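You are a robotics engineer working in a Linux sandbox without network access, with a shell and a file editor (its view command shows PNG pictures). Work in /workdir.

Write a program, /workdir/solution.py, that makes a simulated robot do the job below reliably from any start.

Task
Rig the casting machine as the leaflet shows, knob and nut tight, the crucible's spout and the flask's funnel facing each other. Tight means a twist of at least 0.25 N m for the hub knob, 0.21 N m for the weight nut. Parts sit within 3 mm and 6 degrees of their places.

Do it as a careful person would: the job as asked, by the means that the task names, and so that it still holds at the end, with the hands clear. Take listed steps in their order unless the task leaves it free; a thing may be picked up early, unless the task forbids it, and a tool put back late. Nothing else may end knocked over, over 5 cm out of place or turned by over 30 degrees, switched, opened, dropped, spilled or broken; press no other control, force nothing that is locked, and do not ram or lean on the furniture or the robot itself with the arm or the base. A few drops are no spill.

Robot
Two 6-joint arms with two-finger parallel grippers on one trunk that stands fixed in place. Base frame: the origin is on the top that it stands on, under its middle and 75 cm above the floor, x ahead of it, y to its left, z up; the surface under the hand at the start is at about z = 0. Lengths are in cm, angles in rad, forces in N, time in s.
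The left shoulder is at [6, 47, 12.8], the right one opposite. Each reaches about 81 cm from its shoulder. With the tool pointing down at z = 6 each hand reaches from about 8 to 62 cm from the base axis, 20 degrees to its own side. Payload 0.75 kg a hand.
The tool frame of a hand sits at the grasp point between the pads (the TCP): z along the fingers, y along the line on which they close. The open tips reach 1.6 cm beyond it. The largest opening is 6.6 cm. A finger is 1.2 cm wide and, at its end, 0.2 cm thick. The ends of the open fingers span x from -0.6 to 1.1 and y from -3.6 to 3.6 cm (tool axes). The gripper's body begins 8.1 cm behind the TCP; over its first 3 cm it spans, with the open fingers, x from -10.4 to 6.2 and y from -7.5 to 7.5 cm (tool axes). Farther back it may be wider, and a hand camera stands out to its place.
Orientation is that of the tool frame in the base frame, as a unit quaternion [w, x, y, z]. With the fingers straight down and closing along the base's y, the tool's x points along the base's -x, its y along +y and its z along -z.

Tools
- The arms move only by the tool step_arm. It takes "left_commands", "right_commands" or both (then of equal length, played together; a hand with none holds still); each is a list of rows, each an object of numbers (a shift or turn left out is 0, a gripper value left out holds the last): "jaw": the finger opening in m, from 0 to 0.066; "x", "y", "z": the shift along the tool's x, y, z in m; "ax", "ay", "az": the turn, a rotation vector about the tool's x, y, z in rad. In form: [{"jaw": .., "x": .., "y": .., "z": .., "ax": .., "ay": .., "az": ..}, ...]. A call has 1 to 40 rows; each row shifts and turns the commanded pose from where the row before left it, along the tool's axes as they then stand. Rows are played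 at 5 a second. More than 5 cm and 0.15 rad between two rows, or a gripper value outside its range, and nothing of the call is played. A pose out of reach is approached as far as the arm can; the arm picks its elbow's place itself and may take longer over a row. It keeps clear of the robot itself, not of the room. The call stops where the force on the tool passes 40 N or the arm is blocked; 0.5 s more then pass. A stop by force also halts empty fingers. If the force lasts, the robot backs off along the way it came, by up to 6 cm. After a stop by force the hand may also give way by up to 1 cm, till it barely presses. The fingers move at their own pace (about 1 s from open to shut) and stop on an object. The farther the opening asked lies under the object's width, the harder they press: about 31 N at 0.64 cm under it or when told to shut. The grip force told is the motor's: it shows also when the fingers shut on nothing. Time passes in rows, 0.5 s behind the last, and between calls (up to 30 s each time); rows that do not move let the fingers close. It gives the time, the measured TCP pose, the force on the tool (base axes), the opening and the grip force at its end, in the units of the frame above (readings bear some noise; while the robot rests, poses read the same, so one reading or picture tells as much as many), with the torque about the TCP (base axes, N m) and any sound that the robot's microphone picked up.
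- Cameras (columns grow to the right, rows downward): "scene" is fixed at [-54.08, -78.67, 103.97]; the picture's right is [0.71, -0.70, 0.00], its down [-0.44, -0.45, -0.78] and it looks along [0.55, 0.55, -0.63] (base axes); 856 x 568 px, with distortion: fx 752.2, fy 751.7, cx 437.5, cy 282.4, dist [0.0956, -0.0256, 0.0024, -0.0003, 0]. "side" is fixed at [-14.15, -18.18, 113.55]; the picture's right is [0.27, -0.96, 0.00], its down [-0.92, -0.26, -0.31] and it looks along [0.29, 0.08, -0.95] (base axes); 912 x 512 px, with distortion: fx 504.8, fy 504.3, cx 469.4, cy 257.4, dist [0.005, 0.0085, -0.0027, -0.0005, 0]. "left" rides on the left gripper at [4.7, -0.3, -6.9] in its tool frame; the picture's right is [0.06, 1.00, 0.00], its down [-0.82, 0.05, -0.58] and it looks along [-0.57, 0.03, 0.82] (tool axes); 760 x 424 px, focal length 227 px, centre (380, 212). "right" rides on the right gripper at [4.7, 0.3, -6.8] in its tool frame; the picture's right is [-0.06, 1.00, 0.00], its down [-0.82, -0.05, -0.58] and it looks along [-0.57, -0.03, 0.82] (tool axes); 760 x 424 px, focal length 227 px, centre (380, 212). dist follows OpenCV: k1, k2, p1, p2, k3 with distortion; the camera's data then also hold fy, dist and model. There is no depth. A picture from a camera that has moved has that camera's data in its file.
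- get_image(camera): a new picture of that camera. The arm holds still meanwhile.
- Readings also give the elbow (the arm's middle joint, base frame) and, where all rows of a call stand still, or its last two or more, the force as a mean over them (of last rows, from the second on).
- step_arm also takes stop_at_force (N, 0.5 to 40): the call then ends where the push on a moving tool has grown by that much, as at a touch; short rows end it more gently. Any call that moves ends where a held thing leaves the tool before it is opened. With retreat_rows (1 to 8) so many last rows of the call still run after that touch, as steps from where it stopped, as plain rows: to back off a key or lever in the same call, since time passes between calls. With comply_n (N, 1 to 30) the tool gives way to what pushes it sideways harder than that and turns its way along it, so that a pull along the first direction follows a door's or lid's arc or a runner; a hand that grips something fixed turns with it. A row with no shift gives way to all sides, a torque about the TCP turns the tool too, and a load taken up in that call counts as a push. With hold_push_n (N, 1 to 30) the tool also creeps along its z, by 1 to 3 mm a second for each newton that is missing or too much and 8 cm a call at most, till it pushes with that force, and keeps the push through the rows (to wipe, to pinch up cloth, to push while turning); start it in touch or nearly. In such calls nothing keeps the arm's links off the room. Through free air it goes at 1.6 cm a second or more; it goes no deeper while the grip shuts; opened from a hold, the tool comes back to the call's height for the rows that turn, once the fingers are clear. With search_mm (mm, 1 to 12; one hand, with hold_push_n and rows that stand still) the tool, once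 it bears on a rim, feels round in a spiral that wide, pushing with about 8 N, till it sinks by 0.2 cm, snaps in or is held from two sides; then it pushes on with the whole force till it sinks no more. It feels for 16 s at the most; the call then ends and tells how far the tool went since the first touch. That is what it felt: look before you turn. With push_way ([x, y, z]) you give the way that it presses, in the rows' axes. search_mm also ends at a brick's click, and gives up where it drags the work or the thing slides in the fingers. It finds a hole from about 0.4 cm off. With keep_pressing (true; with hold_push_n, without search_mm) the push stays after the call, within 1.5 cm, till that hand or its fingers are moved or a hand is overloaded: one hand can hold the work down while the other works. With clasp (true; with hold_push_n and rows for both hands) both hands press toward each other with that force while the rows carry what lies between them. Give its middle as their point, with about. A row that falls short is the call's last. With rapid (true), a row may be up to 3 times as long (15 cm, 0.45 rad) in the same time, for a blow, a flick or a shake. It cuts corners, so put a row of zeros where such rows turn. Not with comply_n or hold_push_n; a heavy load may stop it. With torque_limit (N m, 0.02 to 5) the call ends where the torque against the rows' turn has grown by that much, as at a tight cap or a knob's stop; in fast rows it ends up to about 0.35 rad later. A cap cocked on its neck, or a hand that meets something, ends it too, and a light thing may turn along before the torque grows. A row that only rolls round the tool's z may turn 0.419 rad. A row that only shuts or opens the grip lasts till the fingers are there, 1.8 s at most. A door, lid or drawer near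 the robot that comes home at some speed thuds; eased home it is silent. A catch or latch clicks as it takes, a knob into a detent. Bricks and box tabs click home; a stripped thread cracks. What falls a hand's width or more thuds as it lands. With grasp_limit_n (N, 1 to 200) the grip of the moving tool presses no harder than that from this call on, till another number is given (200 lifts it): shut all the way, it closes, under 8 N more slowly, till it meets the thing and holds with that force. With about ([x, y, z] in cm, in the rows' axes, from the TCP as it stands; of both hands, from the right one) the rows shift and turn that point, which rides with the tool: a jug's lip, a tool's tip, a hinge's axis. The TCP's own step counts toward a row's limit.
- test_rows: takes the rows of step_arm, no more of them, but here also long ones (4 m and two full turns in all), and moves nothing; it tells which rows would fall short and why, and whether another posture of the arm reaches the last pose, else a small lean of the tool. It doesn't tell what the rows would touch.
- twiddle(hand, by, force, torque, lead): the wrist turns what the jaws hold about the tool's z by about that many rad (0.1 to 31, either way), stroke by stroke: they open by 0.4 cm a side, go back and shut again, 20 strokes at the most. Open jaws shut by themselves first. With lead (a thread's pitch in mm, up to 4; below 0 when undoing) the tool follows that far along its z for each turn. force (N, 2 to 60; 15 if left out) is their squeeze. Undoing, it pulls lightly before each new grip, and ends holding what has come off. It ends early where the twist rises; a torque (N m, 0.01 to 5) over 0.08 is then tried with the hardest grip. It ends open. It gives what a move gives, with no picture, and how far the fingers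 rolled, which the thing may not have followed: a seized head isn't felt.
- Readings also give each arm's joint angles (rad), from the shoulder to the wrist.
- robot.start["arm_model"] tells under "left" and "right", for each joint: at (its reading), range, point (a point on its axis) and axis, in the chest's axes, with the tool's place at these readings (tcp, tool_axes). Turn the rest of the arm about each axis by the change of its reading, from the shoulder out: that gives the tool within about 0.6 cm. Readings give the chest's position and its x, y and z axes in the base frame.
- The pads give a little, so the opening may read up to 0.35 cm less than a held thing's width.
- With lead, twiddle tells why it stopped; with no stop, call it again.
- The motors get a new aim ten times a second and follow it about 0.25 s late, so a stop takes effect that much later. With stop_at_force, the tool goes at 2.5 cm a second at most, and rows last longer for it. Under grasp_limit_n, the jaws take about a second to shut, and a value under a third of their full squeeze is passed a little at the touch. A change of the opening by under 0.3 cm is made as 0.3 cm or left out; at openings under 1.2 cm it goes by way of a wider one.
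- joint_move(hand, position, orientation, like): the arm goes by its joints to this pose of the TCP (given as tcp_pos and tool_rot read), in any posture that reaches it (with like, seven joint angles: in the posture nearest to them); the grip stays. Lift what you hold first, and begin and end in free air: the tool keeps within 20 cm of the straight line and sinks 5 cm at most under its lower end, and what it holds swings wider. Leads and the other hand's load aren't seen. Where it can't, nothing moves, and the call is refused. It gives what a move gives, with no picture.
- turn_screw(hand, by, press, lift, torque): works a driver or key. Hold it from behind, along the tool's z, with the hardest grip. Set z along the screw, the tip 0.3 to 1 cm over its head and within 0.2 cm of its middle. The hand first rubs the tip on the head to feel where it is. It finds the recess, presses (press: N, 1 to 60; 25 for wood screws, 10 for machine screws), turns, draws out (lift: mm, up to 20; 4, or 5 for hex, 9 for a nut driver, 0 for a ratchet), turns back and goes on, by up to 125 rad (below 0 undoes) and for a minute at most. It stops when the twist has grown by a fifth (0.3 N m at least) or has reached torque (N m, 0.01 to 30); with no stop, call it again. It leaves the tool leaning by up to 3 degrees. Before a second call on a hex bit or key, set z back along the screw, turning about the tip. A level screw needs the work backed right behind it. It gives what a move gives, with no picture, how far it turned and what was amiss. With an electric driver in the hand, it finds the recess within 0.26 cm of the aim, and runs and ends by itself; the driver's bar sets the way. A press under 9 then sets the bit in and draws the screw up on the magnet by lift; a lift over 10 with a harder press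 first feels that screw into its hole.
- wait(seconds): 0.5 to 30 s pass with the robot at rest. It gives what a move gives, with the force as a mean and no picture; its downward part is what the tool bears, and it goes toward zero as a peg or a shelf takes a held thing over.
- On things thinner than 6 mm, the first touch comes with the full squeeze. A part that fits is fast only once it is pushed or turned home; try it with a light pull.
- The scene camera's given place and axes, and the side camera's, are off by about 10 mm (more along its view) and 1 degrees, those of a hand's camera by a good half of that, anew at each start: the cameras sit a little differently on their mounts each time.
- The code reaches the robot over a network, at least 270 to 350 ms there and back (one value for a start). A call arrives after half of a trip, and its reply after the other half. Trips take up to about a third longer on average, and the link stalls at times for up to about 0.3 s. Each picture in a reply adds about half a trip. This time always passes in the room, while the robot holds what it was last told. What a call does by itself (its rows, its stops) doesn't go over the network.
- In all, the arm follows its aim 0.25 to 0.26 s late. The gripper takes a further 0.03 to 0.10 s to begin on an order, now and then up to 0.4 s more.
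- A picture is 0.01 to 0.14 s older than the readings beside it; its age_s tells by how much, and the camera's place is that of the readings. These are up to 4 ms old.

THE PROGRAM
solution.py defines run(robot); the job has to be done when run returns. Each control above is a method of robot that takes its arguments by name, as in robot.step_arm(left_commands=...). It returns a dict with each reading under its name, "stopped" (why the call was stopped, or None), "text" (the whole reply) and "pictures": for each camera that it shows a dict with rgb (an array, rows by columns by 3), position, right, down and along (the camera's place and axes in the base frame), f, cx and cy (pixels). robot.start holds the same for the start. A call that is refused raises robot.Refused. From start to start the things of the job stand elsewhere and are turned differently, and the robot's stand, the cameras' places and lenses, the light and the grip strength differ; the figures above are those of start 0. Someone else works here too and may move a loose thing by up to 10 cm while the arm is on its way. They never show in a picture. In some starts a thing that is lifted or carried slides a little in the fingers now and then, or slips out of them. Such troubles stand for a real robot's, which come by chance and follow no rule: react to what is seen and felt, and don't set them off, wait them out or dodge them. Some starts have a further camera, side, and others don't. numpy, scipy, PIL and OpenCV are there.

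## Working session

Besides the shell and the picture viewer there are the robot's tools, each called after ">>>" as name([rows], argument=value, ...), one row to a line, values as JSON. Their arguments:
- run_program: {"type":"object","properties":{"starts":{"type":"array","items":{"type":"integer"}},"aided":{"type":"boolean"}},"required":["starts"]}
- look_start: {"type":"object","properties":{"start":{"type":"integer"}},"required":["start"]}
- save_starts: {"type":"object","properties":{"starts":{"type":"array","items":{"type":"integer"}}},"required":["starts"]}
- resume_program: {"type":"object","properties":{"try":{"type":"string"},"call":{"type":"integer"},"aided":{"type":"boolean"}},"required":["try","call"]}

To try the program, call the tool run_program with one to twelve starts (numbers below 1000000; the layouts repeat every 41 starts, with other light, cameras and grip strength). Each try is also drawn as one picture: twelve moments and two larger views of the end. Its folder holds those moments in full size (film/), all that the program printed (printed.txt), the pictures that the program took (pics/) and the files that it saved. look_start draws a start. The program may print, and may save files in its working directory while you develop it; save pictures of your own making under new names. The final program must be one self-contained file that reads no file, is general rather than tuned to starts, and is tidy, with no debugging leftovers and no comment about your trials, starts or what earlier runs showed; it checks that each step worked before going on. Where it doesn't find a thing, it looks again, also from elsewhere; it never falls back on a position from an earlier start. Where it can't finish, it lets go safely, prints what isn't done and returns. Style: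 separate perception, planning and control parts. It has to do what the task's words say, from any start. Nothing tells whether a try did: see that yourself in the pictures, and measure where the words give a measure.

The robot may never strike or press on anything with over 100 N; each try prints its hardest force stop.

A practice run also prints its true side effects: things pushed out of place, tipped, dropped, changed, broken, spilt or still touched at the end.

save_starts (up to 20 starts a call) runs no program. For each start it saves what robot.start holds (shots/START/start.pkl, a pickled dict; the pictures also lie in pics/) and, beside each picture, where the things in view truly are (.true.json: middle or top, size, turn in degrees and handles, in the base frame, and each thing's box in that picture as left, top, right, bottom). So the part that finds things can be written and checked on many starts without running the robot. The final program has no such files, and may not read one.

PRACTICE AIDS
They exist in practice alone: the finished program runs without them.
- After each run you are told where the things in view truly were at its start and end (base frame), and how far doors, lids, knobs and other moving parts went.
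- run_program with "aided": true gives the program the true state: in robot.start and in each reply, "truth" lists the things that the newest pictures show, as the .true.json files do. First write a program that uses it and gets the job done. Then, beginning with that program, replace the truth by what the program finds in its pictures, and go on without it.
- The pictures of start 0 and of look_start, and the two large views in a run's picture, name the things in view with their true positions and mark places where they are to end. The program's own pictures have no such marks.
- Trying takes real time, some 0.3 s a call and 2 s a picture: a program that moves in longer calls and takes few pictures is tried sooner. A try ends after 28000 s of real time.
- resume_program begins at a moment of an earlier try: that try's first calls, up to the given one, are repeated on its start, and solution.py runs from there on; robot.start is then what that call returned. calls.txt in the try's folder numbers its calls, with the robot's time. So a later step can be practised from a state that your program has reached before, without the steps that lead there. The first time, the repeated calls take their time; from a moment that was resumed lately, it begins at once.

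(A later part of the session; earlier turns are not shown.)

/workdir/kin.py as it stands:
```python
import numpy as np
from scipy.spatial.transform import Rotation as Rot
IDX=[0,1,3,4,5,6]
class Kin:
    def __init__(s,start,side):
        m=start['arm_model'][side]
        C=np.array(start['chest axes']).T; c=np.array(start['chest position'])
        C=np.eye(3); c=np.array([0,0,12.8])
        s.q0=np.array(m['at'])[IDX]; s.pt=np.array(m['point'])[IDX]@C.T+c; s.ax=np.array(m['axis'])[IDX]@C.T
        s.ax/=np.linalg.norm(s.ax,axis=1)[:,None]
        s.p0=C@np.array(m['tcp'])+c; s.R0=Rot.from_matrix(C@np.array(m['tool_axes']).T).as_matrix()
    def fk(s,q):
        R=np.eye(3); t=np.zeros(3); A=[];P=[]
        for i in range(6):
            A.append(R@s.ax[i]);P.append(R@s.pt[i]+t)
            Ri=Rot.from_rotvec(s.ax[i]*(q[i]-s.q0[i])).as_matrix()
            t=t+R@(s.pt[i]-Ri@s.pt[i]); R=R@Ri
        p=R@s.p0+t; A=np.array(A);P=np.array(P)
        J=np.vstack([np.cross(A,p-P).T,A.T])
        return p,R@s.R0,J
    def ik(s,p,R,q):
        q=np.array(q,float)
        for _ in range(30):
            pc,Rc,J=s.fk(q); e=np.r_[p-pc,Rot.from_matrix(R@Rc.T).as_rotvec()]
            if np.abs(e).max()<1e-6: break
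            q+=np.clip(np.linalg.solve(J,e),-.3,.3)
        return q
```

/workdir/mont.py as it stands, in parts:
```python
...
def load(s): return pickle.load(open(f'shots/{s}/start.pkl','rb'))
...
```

```bash
cd /workdir; cat > an3.py <<'E'
import pickle,sys
from xlib import *
from kin import *
np.set_printoptions(precision=2,formatter={'float':lambda x:f'{x:7.2f}'})
for run in ('007_start1','007_start28'):
  d=pickle.load(open(f'runs/{run}/log.pkl','rb'))
  for side in ('left','right'):
    K=Kin(d['start'],side)
    L=[e for e in d['log'] if e['side']==side]
    Q=[];E=[];F=[];tags=[]
    for e in L:
        r=e['r']
        if 'reach' in r['text']: break
        q=np.array(r[side+'_joint angles'])[IDX]
        qc=K.ik(e['p'],e['R'],q); Q.append(q);E.append(qc-q); tags.append(e['tag'])
        # horizontal radii
        rel=lambda P: np.hypot(P[0]-6,abs(P[1])-47)
        el=np.array(r[side+'_elbow']); p=np.array(r[side+'_tcp_pos'])
        ra=np.array([np.cos(q[0]),-np.sin(q[0])*(1 if side=='left' else -1)])
        sh=np.array([6,47*(1 if side=='left' else -1)])
        F.append([(el[:2]-sh)@ra,(p[:2]-sh)@ra])
    Q=np.array(Q);E=np.array(E)*1000;F=np.array(F); dq=np.diff(Q,axis=0)*1000;E=E[1:];F=F[1:];tags=np.array(tags[1:])
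    print(run,side,len(Q))
    for j in range(6):
      for tg in ('near','far'):
        m=(abs(dq[:,j])>3)&(tags==tg); s=np.sign(dq[m,j])
        if m.sum()<8: continue
        if j==1: X=np.c_[np.ones(m.sum()),F[m,0]/10,F[m,1]/10,s,s*F[m,1]/10]
        elif j==2: X=np.c_[np.ones(m.sum()),(F[m,1]-F[m,0])/10,s]
        else: X=np.c_[np.ones(m.sum()),s]
        c=np.linalg.lstsq(X,E[m,j],rcond=None)[0]
        print('  ',j,tg,m.sum(),c,'rms %.1f'%(X@c-E[m,j]).std())
E
python3 an3.py | head -52
```

```text
007_start1 left 147
   0 near 57 [  -1.57    5.41] rms 3.5
   0 far 70 [  -1.13    4.77] rms 3.3
   1 near 60 [  22.03    4.70  -10.96   -4.15    3.68] rms 5.0
   1 far 69 [ -35.76  -15.28   10.23   14.22   -1.98] rms 6.6
   2 near 64 [ -47.79   14.26    9.45] rms 5.4
   2 far 65 [ -34.36    8.71    9.99] rms 6.9
   3 near 62 [   1.99    3.44] rms 2.8
   3 far 64 [   1.90    1.54] rms 2.5
   4 near 65 [  -2.34    3.22] rms 3.7
   4 far 68 [  -1.54    1.27] rms 4.2
   5 near 66 [  -6.85    6.11] rms 6.4
   5 far 70 [  -6.07    8.33] rms 5.8
007_start1 right 89
   0 near 34 [  -1.81    6.38] rms 3.0
   0 far 42 [  -1.93    5.32] rms 3.8
   1 near 35 [  80.71   24.10  -31.26    1.32    2.02] rms 4.1
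   1 far 41 [ -87.09  -30.53   26.60    4.89    0.95] rms 4.9
   2 near 38 [ -92.28   29.59    7.58] rms 4.5
   2 far 42 [ 123.68  -45.71    6.22] rms 7.2
   3 near 35 [  -0.12    2.63] rms 2.4
   3 far 36 [   0.05    0.67] rms 2.1
   4 near 39 [  -2.81    2.83] rms 4.4
   4 far 41 [  -1.36    1.24] rms 4.8
   5 near 39 [   1.03    6.17] rms 3.6
   5 far 42 [   1.69    7.82] rms 4.8
007_start28 left 147
   0 near 59 [  -1.15    5.57] rms 3.0
   0 far 70 [  -1.21    5.07] rms 3.0
   1 near 58 [  59.20   15.55  -23.77    4.03    1.35] rms 5.4
   1 far 69 [ -38.60  -14.76   10.53    7.33    0.11] rms 6.1
   2 near 65 [ -56.47   17.54    6.39] rms 5.7
   2 far 68 [   2.04   -3.86    7.62] rms 6.8
   3 near 63 [   2.12    2.79] rms 2.4
   3 far 62 [   1.95    1.15] rms 2.6
   4 near 66 [  -1.77    2.54] rms 3.9
   4 far 69 [  -0.63    1.32] rms 3.6
   5 near 67 [  -6.23    5.30] rms 5.0
   5 far 70 [  -6.06    8.07] rms 5.3
007_start28 right 89
   0 near 32 [  -1.65    6.65] rms 2.3
   0 far 42 [  -1.83    4.60] rms 2.8
   1 near 36 [  27.32    7.14  -12.66    3.39    1.62] rms 3.0
   1 far 41 [ -17.79   -7.39    3.12    4.13    0.99] rms 5.1
   2 near 38 [ -56.87   16.71    7.86] rms 3.7
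   2 far 42 [  -4.92   -1.65    7.10] rms 6.9
   3 near 34 [   0.34    3.90] rms 2.8
   3 far 36 [   0.07    0.89] rms 2.2
   4 near 39 [  -2.06    2.18] rms 4.2
   4 far 40 [  -1.44    1.95] rms 4.3
   5 near 38 [   1.69    7.51] rms 3.7
   5 far 42 [   1.57    7.25] rms 5.1
```

```bash
cd /workdir; cat > an3b.py <<'E'
import pickle,sys
from xlib import *
from kin import *
np.set_printoptions(precision=2,formatter={'float':lambda x:f'{x:5.0f}'})
d=pickle.load(open(f'runs/007_start28/log.pkl','rb'))
side='left'
K=Kin(d['start'],side)
L=[e for e in d['log'] if e['side']==side]
qp=None
for e in L[:46]:
    r=e['r']
    q=np.array(r[side+'_joint angles'])[IDX]
    qc=K.ik(e['p'],e['R'],q)
    if qp is None: qp=q
    print(f"{e['tag']:5s}",q*100,'dq',(q-qp)*1000,'e',(qc-q)*1000,'dp',(np.array(r[side+'_tcp_pos'])-e['p'])*10); qp=q
E
python3 an3b.py
```

```text
      [   85     3   159     0   156    84] dq [    0     0     0     0     0     0] e [   -4   -24   -16    -1    -0    -2] dp [   -2    -0   -13]
      [   85     3   159     0   155    84] dq [    0     0     0     0   -12     0] e [   -4   -24     1    -1    -5    -2] dp [   -0    -2    -9]
      [   85     3   168     0   145    84] dq [    0     0    94     0  -100     0] e [   -4   -16    -2    -1    -3    -2] dp [   -1    -1    -6]
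still [   85     3   169     0   145    84] dq [   -2     0     2     0     0     0] e [   -2   -16    -4    -1    -3    -2] dp [   -1    -0    -7]
tiny  [   85     3   169     0   145    84] dq [    0     0     0     0     0     0] e [   -2   -16    -4    -1    -3    -2] dp [   -1    -0    -7]
up    [   85     3   160     0   155    84] dq [    0    -2   -84     0    98     0] e [   -2   -22   -12    -1    -2    -2] dp [   -1     0   -12]
far   [   88    27   152     0   138  -134] dq [   34   241   -78    -2  -173 -2187] e [    6    -4   -20    -1    -2    -8] dp [   -2     6    -7]
near  [   91    27   150    -4   143  -136] dq [   26     0   -21   -45    51   -21] e [    6   -31   -13    -2    -1    -4] dp [    0     4   -17]
far   [  130    49    96    -0   171  -131] dq [  398   220  -538    40   284    57] e [    1    -6   -19     4     3     3] dp [    1     3    -9]
near  [  133    50    96     1   169  -124] dq [   22    14   -10    19   -17    65] e [    5    -9    -4     4    -4     8] dp [    3     2    -6]
far   [  112   -40   210     0   147    40] dq [ -207  -908  1141   -14  -227  1642] e [   -5   -18     6     0    -3     9] dp [   -0    -2    -3]
near  [  107   -42   214     0   140    37] dq [  -47   -14    42     2   -65   -29] e [   -3   -15     3    -0    -7     2] dp [   -1    -0    -3]
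far   [   70    32   142    -0   142    61] dq [ -369   744  -719    -4    21   237] e [   -5    -7   -20     2     3     9] dp [   -4     1    -9]
near  [   68    34   141     2   143    64] dq [  -24    17    -5    25     6    33] e [   -3    -8   -13     2    -1    10] dp [   -3     1    -7]
far   [   80    20   149    -0   149   -45] dq [  120  -141    73   -25    59 -1089] e [    5   -30    -0     2    -3    -6] dp [    2     0   -12]
near  [   80    26   133     0   168   -41] dq [    0    64  -161     2   189    37] e [    5    -5   -19    -0     6    10] dp [   -0     3    -8]
far   [   93    45   102    -0   170  -122] dq [  130   185  -303    -3    20  -813] e [    4    -9   -13     2    -5   -10] dp [    1     4    -8]
near  [   97    42   108    -5   168  -123] dq [   43   -29    54   -51   -19    -2] e [    5   -38     8    -2    -7     4] dp [    3    -1   -15]
far   [   99     4   182     0   131    22] dq [   18  -381   743    54  -365  1440] e [    7   -24     4     0   -10     9] dp [    2     2    -7]
near  [   99     6   173    -1   144    15] dq [    3    16   -90   -10   123   -68] e [    5    -2   -16     0    -2    -9] dp [   -1     5    -5]
far   [   17   -32   197     0   152   130] dq [ -825  -375   244    10    80  1150] e [   -4   -13   -14     1    -1     9] dp [   -2    -1    -7]
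near  [    8   -33   199     2   151   126] dq [  -91   -13    14    24    -2   -37] e [   -9   -14     1     7    -7   -11] dp [   -0    -1    -3]
far   [    6   -20   186    -0   151   -64] dq [  -21   133  -131   -27    -3 -1902] e [   -6    -6   -14     2    -6   -11] dp [   -4    -1    -5]
near  [    0   -21   192     2   148   -79] dq [  -54   -10    59    26   -30  -152] e [   -6   -17    -0     4    -1    -6] dp [    1    -1    -5]
far   [   18   -37   225     0   128    71] dq [  174  -165   335   -21  -202  1504] e [    3   -11     0    -2    -2     9] dp [   -0     1    -3]
near  [   18   -35   226    -5   127    77] dq [    4    28     4   -53    -4    61] e [    5     3    -5    -1     1     4] dp [   -1     1    -0]
far   [  -20     2   171    -0   143   -66] dq [ -382   369  -548    48   155 -1436] e [   -6    -5   -13     2     2    -9] dp [   -3    -3    -6]
near  [  -24     0   177     5   142   -73] dq [  -37   -18    61    52   -10   -68] e [   -5   -22    -0     3    -3    -8] dp [    1    -1    -7]
far   [    2     0   172     0   144   127] dq [  256    -2   -52   -49    24  2004] e [    7    -6   -15     1     0    10] dp [   -3     2    -6]
near  [    2     8   171    -4   139   129] dq [    0    79    -4   -45   -55    19] e [   -5    -6   -11    -4    -8     6] dp [   -4    -3    -5]
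far   [    1     6   183     0   128   -37] dq [   -8   -26   115    47  -103 -1662] e [   -3   -23    -1    -2    -2    -5] dp [   -0    -2    -8]
near  [    0     7   180     3   128   -39] dq [   -7    12   -28    29    -6   -21] e [   -5    -8   -10     4    -6    -4] dp [   -4    -2    -6]
far   [   54     1   161     0   154    76] dq [  536   -58  -185   -31   257  1156] e [    3    -2   -20     0     3     6] dp [   -2     3    -7]
near  [   55     1   156    -0   161    74] dq [   14     2   -59    -2    71   -28] e [    3   -15   -19     6     5   -11] dp [    0     3   -11]
far   [   81    78    64     0   174   106] dq [  256   770  -916     4   137   321] e [    5    -1   -35    -1    13     5] dp [    0     4   -10]
near  [   81    79    62    -4   173   108] dq [    0     9   -21   -42   -16    28] e [   -1   -35     8     1   -13     5] dp [   -0     0   -16]
far   [  108   -16   188    -0   144    61] dq [  276  -950  1267    37  -292  -478] e [    3   -23     3     3     0    -7] dp [    2    -1    -6]
near  [  108   -15   189    -2   143    65] dq [    0     7     2   -21    -5    47] e [    3    -2    -9    -2    -2     5] dp [   -1     2    -4]
far   [   49    15   167     0   134   134] dq [ -594   302  -213    26   -91   687] e [   -3    -7   -13    -1    -3     5] dp [   -4     0    -6]
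near  [   51    18   164    -8   133   137] dq [   20    33   -30   -84   -14    30] e [    3    -8   -12    -2    -4    -2] dp [   -3     3    -7]
far   [   26   -20   205    -0   131    23] dq [ -246  -385   410    79   -20 -1140] e [  -11   -19     2     3     1   -14] dp [    1    -2    -5]
near  [   24   -28   209     1   135    14] dq [  -28   -77    39    17    43   -85] e [  -12   -18     1     7    -1   -14] dp [    0    -2    -4]
far   [   52    26   150     0   140    48] dq [  288   543  -592   -11    54   335] e [    5    -8   -18    -3     0     4] dp [   -3     4    -8]
near  [   51    22   153    -0   140    43] dq [  -16   -42    31    -6    -2   -51] e [   -4   -30     1    -0    -4    -9] dp [   -1    -2   -12]
far   [  100    19   144    -0   154    -2] dq [  490   -35   -97    -2   144  -450] e [    1   -11   -12     5    -2   -11] dp [    0     2    -8]
near  [  109    16   155    -9   137     3] dq [   88   -23   118   -84  -178    49] e [    6   -32     6    -3    -9     2] dp [    2    -1   -11]
```

```bash
cd /workdir; mkdir -p src
cat > src/a_head.py <<'E'
"""Rigs the centrifugal casting machine as its leaflet shows.

Lengths are in cm, angles in rad unless a name says otherwise; a pose is a 4 x 4 matrix.
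"""
import cv2
import numpy as np
from scipy.spatial.transform import Rotation

cv2.setNumThreads(1)


# ======================================================================================
# Geometry
# ======================================================================================

X, Y, Z = np.eye(3)
FINGERS_DOWN = np.diag([-1.0, 1.0, -1.0])


def unit(v):
    v = np.asarray(v, float)
    return v / np.maximum(np.linalg.norm(v, axis=-1, keepdims=True), 1e-12)


def wrap(angle):
    return (angle + np.pi) % (2 * np.pi) - np.pi


def turn(rotvec):
    return cv2.Rodrigues(np.asarray(rotvec, float))[0]


def rotvec_of(matrix):
    return Rotation.from_matrix(matrix[:3, :3]).as_rotvec()


def pose(position=(0, 0, 0), rotation=None):
    out = np.eye(4)
    out[:3, 3] = position
    if rotation is not None:
        out[:3, :3] = rotation
    return out


def inverse(t):
    return pose(-t[:3, :3].T @ t[:3, 3], t[:3, :3].T)


def apply(t, points):
    return np.asarray(points, float) @ t[:3, :3].T + t[:3, 3]


def shifted(t, shift):
    return pose(t[:3, 3] + shift, t[:3, :3])


def swing(a, b):
    """The least rotation that takes direction a to direction b, as a rotation vector."""
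    axis = np.cross(unit(a), unit(b))
    angle = np.arctan2(np.linalg.norm(axis), unit(a) @ unit(b))
    if np.linalg.norm(axis) < 1e-9:
        axis = np.cross(a, X if abs(unit(a)[0]) < 0.9 else Y)
    return unit(axis) * angle


def angle_between(a, b):
    return float(np.linalg.norm(swing(a, b)))


def heading(v):
    return float(np.arctan2(v[1], v[0]))


def tool_pose(position, yaw, lean=(0, 0, 0)):
    """Fingers down, turned by yaw about the vertical and then leaned by a rotation vector."""
    return pose(position, turn(lean) @ turn(yaw * Z) @ FINGERS_DOWN)


def yaw_and_lean(tool):
    lean = swing(-Z, tool[:3, 2])
    return heading(turn(-lean) @ -tool[:3, 0]), lean
E
cat > src/k_kinematics.py <<'E'


class Kinematics:
    """One arm's chain of six turning joints, from the model that the robot gives."""

    JOINTS = [0, 1, 3, 4, 5, 6]
    STRETCH = 59.6
    FOLD = 17.0
    ROLL = np.radians(168)

    def __init__(self, start, side):
        model = start["arm_model"][side]
        chest = pose(start["chest position"], np.array(start["chest axes"]).T)
        self.rest = np.array(model["at"])[self.JOINTS]
        self.points = apply(chest, np.array(model["point"])[self.JOINTS])
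        self.axes = unit(np.array(model["axis"])[self.JOINTS] @ chest[:3, :3].T)
        self.tool = chest @ pose(model["tcp"], Rotation.from_matrix(np.array(model["tool_axes"]).T).as_matrix())
        self.shoulder = self.points[1]
        self.hand_length = np.linalg.norm(self.points[4] - self.tool[:3, 3])

    def forward(self, q):
        """The tool's pose and the Jacobian at joint angles q."""
        t = np.eye(4)
        axes, points = [], []
        for axis, point, change in zip(self.axes, self.points, q - self.rest):
            axes.append(t[:3, :3] @ axis)
            points.append(apply(t, point))
            r = turn(axis * change)
            t = t @ pose(point - r @ point, r)
        t = t @ self.tool
        return t, np.vstack([np.cross(axes, t[:3, 3] - np.array(points)).T, np.array(axes).T])

    def solve(self, goal, q):
        """Joint angles for a tool pose, starting from the nearby posture q."""
        q = np.array(q, float)
        for _ in range(25):
            t, jacobian = self.forward(q)
            error = np.r_[goal[:3, 3] - t[:3, 3], rotvec_of(goal[:3, :3] @ t[:3, :3].T)]
            if np.abs(error).max() < 1e-5:
                break
            q += np.clip(np.linalg.solve(jacobian.T @ jacobian + 1e-6 * np.eye(6), jacobian.T @ error), -0.2, 0.2)
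        return q

    def wrist(self, tool):
        return tool[:3, 3] - self.hand_length * tool[:3, 2]

    def stretch(self, tool):
        return float(np.linalg.norm(self.wrist(tool) - self.shoulder))

    def bearing(self, tool):
        return heading(self.wrist(tool) - self.shoulder)

    def roll(self, tool):
        """How far the tool is turned from the arm's own plane."""
        return wrap(yaw_and_lean(tool)[0] - self.bearing(tool))

    def reaches(self, tool, margin=0.0):
        out = np.linalg.norm((self.wrist(tool) - self.shoulder)[:2])
        return (self.stretch(tool) <= self.STRETCH - margin and out >= self.FOLD + margin
                and abs(self.roll(tool)) <= self.ROLL - 0.05 * margin)

    def path(self, start, goal, step, step_angle):
        """Poses along the straight line, with the wrist rolling the way that its range allows."""
        lean0, lean1 = yaw_and_lean(start)[1], yaw_and_lean(goal)[1]
        roll0, roll1 = self.roll(start), self.roll(goal)
        swept = abs(roll1 - roll0 + wrap(self.bearing(goal) - self.bearing(start))) + np.linalg.norm(lean1 - lean0)
        count = int(max(1, np.ceil(np.linalg.norm(goal[:3, 3] - start[:3, 3]) / step), np.ceil(swept / step_angle)))
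        poses = []
        for s in np.arange(1, count + 1) / count:
            position, lean = (1 - s) * start[:3, 3] + s * goal[:3, 3], (1 - s) * lean0 + s * lean1
            bearing = self.bearing(tool_pose(position, 0, lean))
            poses.append(tool_pose(position, bearing + (1 - s) * roll0 + s * roll1, lean))
        return poses
E
cat > src/p_arm.py <<'E'


# ======================================================================================
# Control
# ======================================================================================

class Blocked(Exception):
    """A move could not be made, or was stopped."""


class Arm:
    """Moves one arm, making up for the sag and the friction of its soft joints.

    Each joint trails its aim by an amount that depends on the way it last moved, so the
    aim is led by that amount.
    """

    OPEN = 6.6

    def __init__(self, robot, side):
        self.robot, self.side = robot, side
        self.kin = Kinematics(robot.start, side)
        self.friction = np.ones(6)
        self.read(robot.start)
        self.aim = self.q + np.mean(self.lag(self.q), axis=0)

    def read(self, reply):
        self.reply = reply
        w, x, y, z = reply[self.side + "_tool_rot"]
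        self.q = np.array(reply[self.side + "_joint angles"])[Kinematics.JOINTS]
        self.tool = self.kin.forward(self.q)[0]
        self.gap = reply[self.side + "_finger_gap"]
        self.grip = reply[self.side + "_finger_force"]
        self.force = np.array(reply[self.side + "_contact_force"])
        self.torque = np.array(reply[self.side + "_ft_torque"])

    def lag(self, q):
        """How far each joint's aim leads its angle while it turns backward, and forward."""
        load = np.clip(q[1] + 0.15, -0.3, 0.6)
        sag = np.array([0, -13 - 11 * load, -7, 0, -3, 0]) * 1e-3
        half = np.array([5.2, 7.5 + 9 * load, 7.8, 2.2, 2.0, 6.0]) * 1e-3 * self.friction
        return sag - half, sag + half

    def rows_along(self, poses):
        """Rows that lead the joints through the poses, the last aim, and the joints' last ways."""
        q, lead = self.q, self.aim - self.q
        before = self.kin.forward(self.aim)[0]
        rows, aims = [], []
        for t in poses:
            following = self.kin.solve(t, q)
            way = np.sign(following - q) * (np.abs(following - q) > 3e-4 / len(poses))
            low, high = self.lag(following)
            lead = np.where(way > 0, high, np.where(way < 0, low, np.clip(lead, low, high)))
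            q = following
            after = self.kin.forward(q + lead)[0]
            rows.append(self.row(inverse(before) @ after))
            aims.append(q + lead)
            before = after
        return rows, aims, way, q

    @staticmethod
    def row(step):
        return dict(zip(("x", "y", "z", "ax", "ay", "az"), map(float, np.r_[step[:3, 3] / 100, rotvec_of(step)])))

    def play(self, rows, **options):
        """Plays rows as they are; tells whether all of them were played."""
        self.read(self.robot.step_arm(**{self.side + "_commands": rows}, **options))
        whole = not self.reply["stopped"] and "out of reach" not in self.reply["text"]
        if not whole:
            self.aim = self.q.copy()
        return whole

    def follow(self, poses, gap=None, rest=0, free=True, **options):
        """Leads the tool through poses; tells whether it got through."""
        for first in range(0, len(poses), 36):
            rows, aims, way, goal = self.rows_along(poses[first:first + 36])
            if gap is not None:
                rows[0]["jaw"] = float(gap) / 100
            before = self.q
            if not self.play(rows + [{"x": 0.0}] * rest, **options):
                return False
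            self.aim = aims[-1]
            if free:
                low, high = self.lag(self.q)
                moved = way * (self.q - before) > 1e-3 if len(rows) < 3 else way != 0
                lead = np.clip(self.aim - self.q, low, high)
                self.aim = self.q + np.where(moved, np.where(way > 0, high, low), lead)
        return True

    def move(self, goal, step=3.0, **options):
        """Moves the tool along a straight line, at step cm a row."""
        if not self.kin.reaches(goal, -0.4):
            raise Blocked("the %s arm does not reach" % self.side)
        if not self.follow(self.kin.path(self.tool, goal, step, 0.105), **options):
            raise Blocked("the %s arm was held up" % self.side)
E
cat > build.py <<'E'
import sys,glob
src=''.join(open(f).read() for f in sorted(glob.glob('/workdir/src/*.py')))
open('/workdir/lib.py','w').write(src)
for f in sys.argv[1:]: src+='\n\n'+open(f).read()
open('/workdir/solution.py','w').write(src)
E
cat > x_log.py <<'E'
import pickle
np.set_printoptions(precision=2,suppress=True,linewidth=170)
LOG=[]
def shot(A,tag=''):
    r=A.robot.get_image(camera=A.side)
    LOG.append(dict(side=A.side,tag=tag,pic=r['pictures'][A.side],r={k:v for k,v in A.reply.items() if k!='pictures'},tool=A.tool,truth=r.get('truth')))
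def save(robot): pickle.dump(dict(start=robot.start,log=LOG),open('log.pkl','wb'))
def err(A,g): return (A.tool[:3,3]-g[:3,3])*10, np.degrees(rotvec_of(A.tool[:3,:3]@g[:3,:3].T))
E
cat > x1.py <<'E'
def run(robot):
    L=Arm(robot,'left'); R=Arm(robot,'right')
    T={'washer':[26.0,35.2,.8],'weight':[14.5,22.8,1.4],'knob':[32.4,34.8,2.2],'nut':[41.4,41,1.6],'rod':[45.5,27,9.5],
       'cradle':[23,-34.8,2.7],'flask':[43.6,-23.1,5],'carriage':[46.6,-32.4,1.8],'crucible':[45.6,-12.6,3.7],
       'base':[35,-3.5,9],'armmid':[19.5,-11.1,3],'armstud':[13.5,-23,6],'armplate':[24,-2,7]}
    for n,c in T.items():
        A=L if c[1]>10 else R
        if n=='cradle': L.move(tool_pose([25,40,25],0))
        c=np.array(c,float)
        az=heading(c-A.kin.shoulder)
        A.move(shifted(A.tool,[0,0,17-A.tool[2,3]]))
        first=True
        for yaw,back,h,tilt in ((0,2,3.5,0),(100,-3,3.5,0),(-100,2,3.5,0),(0,5,3,25)):
            y=az+np.radians(yaw)
            if n in('crucible','flask','carriage') and tilt: y=az+np.radians(50)
            Rm=turn(y*Z)
            p=c+Rm@np.array([back if not tilt else -1,0,h])
            g=tool_pose(p,y,-Rm@Y*np.radians(tilt))
            try:
                if first: A.move(shifted(g,[0,0,17-p[2]])); first=False
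                A.move(g,rest=2); print(n,*err(A,g))
                shot(A,n)
            except Blocked as e: print(n,e,A.reply['text'][-300:])
    save(robot)
E
python3 build.py x_log.py x1.py
```

```text
(no output)
```

>>> run_program(starts=[1], aided=true)

```text
start 1: the program ran to its end; ended at 330 s after 122 calls; force stops 0; side effects: none; picture: runs/008_start1/film.png
truly, at the start (base frame, cm): casting arm middle [19.5, -11.1, 4.4], turned 63.0 degrees; thick washer middle [26.0, 35.2, 0.4], turned -73.0 degrees; counterweight middle [14.5, 22.8, 0.7], turned 4.0 degrees; counterweight middle [45.9, 21.1, 1.7], turned -7.0 degrees; counterweight middle [24.9, 18.1, 1.7], turned 104.0 degrees; stop rod middle [45.5, 27.0, 6.0], turned -90.0 degrees; flask cradle middle [23.0, -34.8, 1.4], turned -120.0 degrees; plaster flask middle [43.6, -23.1, 2.5], turned -138.0 degrees; crucible carriage middle [46.6, -32.4, 0.9], turned -70.0 degrees; crucible middle [45.6, -12.6, 1.9], turned -52.0 degrees; hub knob middle [32.4, 34.8, 1.1], turned -3.0 degrees; weight nut middle [41.4, 41.0, 0.8], turned -110.0 degrees; flask chock middle [34.5, -28.0, 1.2], turned -90.0 degrees; arm rest middle [23.1, -11.1, 0.6], turned -102.0 degrees; weight board middle [35.5, 23.5, 1.5], turned -90.0 degrees; casting machine leaflet middle [61.9, -3.5, 13.3], turned -90.0 degrees
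truly, at the end (base frame, cm): casting arm middle [19.5, -11.1, 4.4], turned 63.0 degrees; thick washer middle [26.0, 35.2, 0.4], turned -73.0 degrees; counterweight middle [14.5, 22.8, 0.7], turned 4.0 degrees; counterweight middle [45.9, 21.1, 1.7], turned -7.0 degrees; counterweight middle [24.9, 18.1, 1.7], turned 104.0 degrees; stop rod middle [45.5, 27.0, 6.0], turned -90.0 degrees; flask cradle middle [23.0, -34.8, 1.4], turned -120.0 degrees; plaster flask middle [43.6, -23.1, 2.5], turned -138.0 degrees; crucible carriage middle [46.6, -32.4, 0.9], turned -70.0 degrees; crucible middle [45.6, -12.6, 1.9], turned -52.0 degrees; hub knob middle [32.4, 34.8, 1.1], turned -3.0 degrees; weight nut middle [41.4, 41.0, 0.8], turned -110.0 degrees; arm rest middle [23.1, -11.1, 0.6], turned -102.0 degrees; flask chock middle [34.5, -28.0, 1.2], turned -90.0 degrees; weight board middle [35.5, 23.5, 1.5], turned -90.0 degrees; casting machine leaflet middle [61.9, -3.5, 13.3], turned -90.0 degrees
14 -1.9 ] [ 0.37 -0.11 -0.6 ]
knob [ 0.35  0.2  -0.03] [-0.19  0.46  0.4 ]
nut [ 3.7  -0.8   3.16] [ 0.07 -0.21  0.08]
nut [-0.54 -0.43 -0.45] [-0.26 -0.26 -0.29]
nut [-1.1   0.22  0.09] [ 0.2  -0.02  0.23]
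nut [-0.65  0.3   0.42] [-0.02 -0.06 -0.14]
rod [ 0.46 -1.17  1.63] [-0.13  0.1  -0.07]
rod [0.6  0.79 1.78] [-0.15 -0.01 -0.19]
rod [-1.38 -0.6  -0.73] [0.26 0.21 0.11]
rod [ 0.04 -1.13 -0.68] [-0.31  0.09 -0.09]
cradle [-0.06 -0.31  0.46] [ 0.04 -0.07 -0.  ]
cradle [ 0.21 -0.46  0.38] [-0.03 -0.17 -0.04]
cradle [-0.03 -0.87  0.44] [0.07 0.26 0.26]
cradle the right arm does not reach ger_gap: 6.6
right_finger_force: 0.0
right_joint angles: [0.52, -0.33, 0.0, 2.499, 0.005, 0.976, 1.635]
right_elbow: [2.5, -49.0, 43.08]
right joints allow a turn about the tool's z of: [1.396, -4.712]
chest position: [-0.01, 0.0, 12.8]
chest axes: [[1.0, 0.0, 0.0], [0.0, 1.0, 0.0], [0.0, 0.0, 1.0]]
flask [-0.73 -1.74 -1.41] [-0.01 -0.31  0.34]
flask [-0.69  2.46  2.22] [ 0.28  0.13 -0.29]
flask [ 0.51 -2.85 -1.45] [-0.23 -0.24  0.4 ]
flask [-0.13  0.73 -0.29] [-0.16  0.03 -0.32]
carriage [-0.59 -1.16  1.65] [-0.11 -0.01 -0.08]
carriage [-0.63  0.58 -0.49] [ 0.21 -0.03 -0.39]
carriage [ 0.3  -0.32 -1.64] [-0.17 -0.15  0.15]
carriage [ 1.09 -0.1   1.23] [-0.34 -0.18 -0.03]
crucible [-1.63 -0.26 -1.55] [ 0.02  0.14 -0.42]
crucible [ 2.33 -1.2   0.2 ] [ 0.12 -0.37  0.06]
crucible [ 0.31 -1.5   0.6 ] [0.08 0.09 0.27]
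crucible [-1.18  1.01  2.09] [-0.21 -0.01 -0.05]
base [ 3.25 -0.61 -2.05] [-0.03  0.01 -0.26]
base [-2.6  -0.74  0.75] [0.16 0.07 0.17]
base [ 1.28 -0.22  0.7 ] [ 0.04 -0.3   0.05]
base [-1.38 -0.78  1.05] [ 0.06  0.18 -0.34]
armmid [ 2.11 -0.04  0.76] [ 0.04 -0.29 -0.08]
armmid [0.12 0.76 0.16] [0.16 0.14 0.09]
armmid [ 0.05 -0.57  0.9 ] [-0.08 -0.4  -0.06]
armmid [-0.04  0.4  -0.13] [-0.11  0.17 -0.01]
armstud [1.2  0.61 0.75] [-0.06 -0.09 -0.25]
armstud [-2.58  1.11  0.42] [ 0.39 -0.02 -0.14]
armstud [ 1.2  -1.8   0.05] [-0.34 -0.02  0.17]
armstud the right arm does not reach ap: 6.6
right_finger_force: 0.1
right_joint angles: [1.183, -0.253, 0.0, 2.304, -0.002, 1.096, 1.658]
right_elbow: [5.29, -48.61, 43.29]
right joints allow a turn about the tool's z of: [1.396, -4.712]
chest position: [-0.01, 0.0, 12.8]
chest axes: [[1.0, 0.0, 0.0], [0.0, 1.0, 0.0], [0.0, 0.0, 1.0]]
armplate [ 0.1   1.34 -0.52] [-0.09 -0.15  0.08]
armplate [ 0.01  0.55 -0.45] [0.16 0.15 0.01]
armplate [-0.   -0.43 -0.3 ] [ 0.17 -0.26  0.27]
armplate [-0.04  0.33  0.3 ] [-0.39  0.4  -0.13]
```

```bash
cd /workdir; cat > crop.py <<'E'
import pickle,sys,cv2,numpy as np
d=pickle.load(open(sys.argv[1],'rb'))
names=sys.argv[2].split(','); W=int(sys.argv[3]); sc=float(sys.argv[4])
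T={'washer':[26.0,35.2,.8],'weight':[14.5,22.8,1.4],'knob':[32.4,34.8,1.5],'nut':[41.4,41,1],'rod':[45.5,27,7],
       'cradle':[23,-34.8,1.5],'flask':[43.6,-23.1,3],'carriage':[46.6,-32.4,1],'crucible':[45.6,-12.6,2.7],
       'base':[35,-3.5,5],'armmid':[19.5,-11.1,1],'armstud':[13.5,-23,3],'armplate':[24,-2,4]}
rows=[]
for n in names:
    row=[]
    for e in d['log']:
        if e['tag']!=n: continue
        p=e['pic']; v=np.array(T[n])-p['position']; z=v@p['along']
        u=int(p['cx']+p['f']*(v@p['right'])/z); w=int(p['cy']+p['f']*(v@p['down'])/z)
        u=np.clip(u-W//2,0,760-W); w=np.clip(w-W//2,0,424-W)
        row.append(cv2.resize(p['rgb'][w:w+W,u:u+W,::-1][::-1,::-1],None,fx=sc,fy=sc,interpolation=cv2.INTER_CUBIC))
    while len(row)<4: row.append(row[0]*0)
    rows.append(np.hstack(row))
cv2.imwrite('/tmp/m.png',np.vstack(rows))
E
python3 crop.py runs/008_start1/log.pkl washer,weight,knob,nut 130 3; cp /tmp/m.png /tmp/m1.png; python3 crop.py runs/008_start1/log.pkl cradle,flask,carriage,crucible 170 2.4; cp /tmp/m.png /tmp/m2.png; python3 crop.py runs/008_start1/log.pkl rod,base,armmid,armstud,armplate 290 1.4; cp /tmp/m.png /tmp/m3.png
```

```text
(no output)
```

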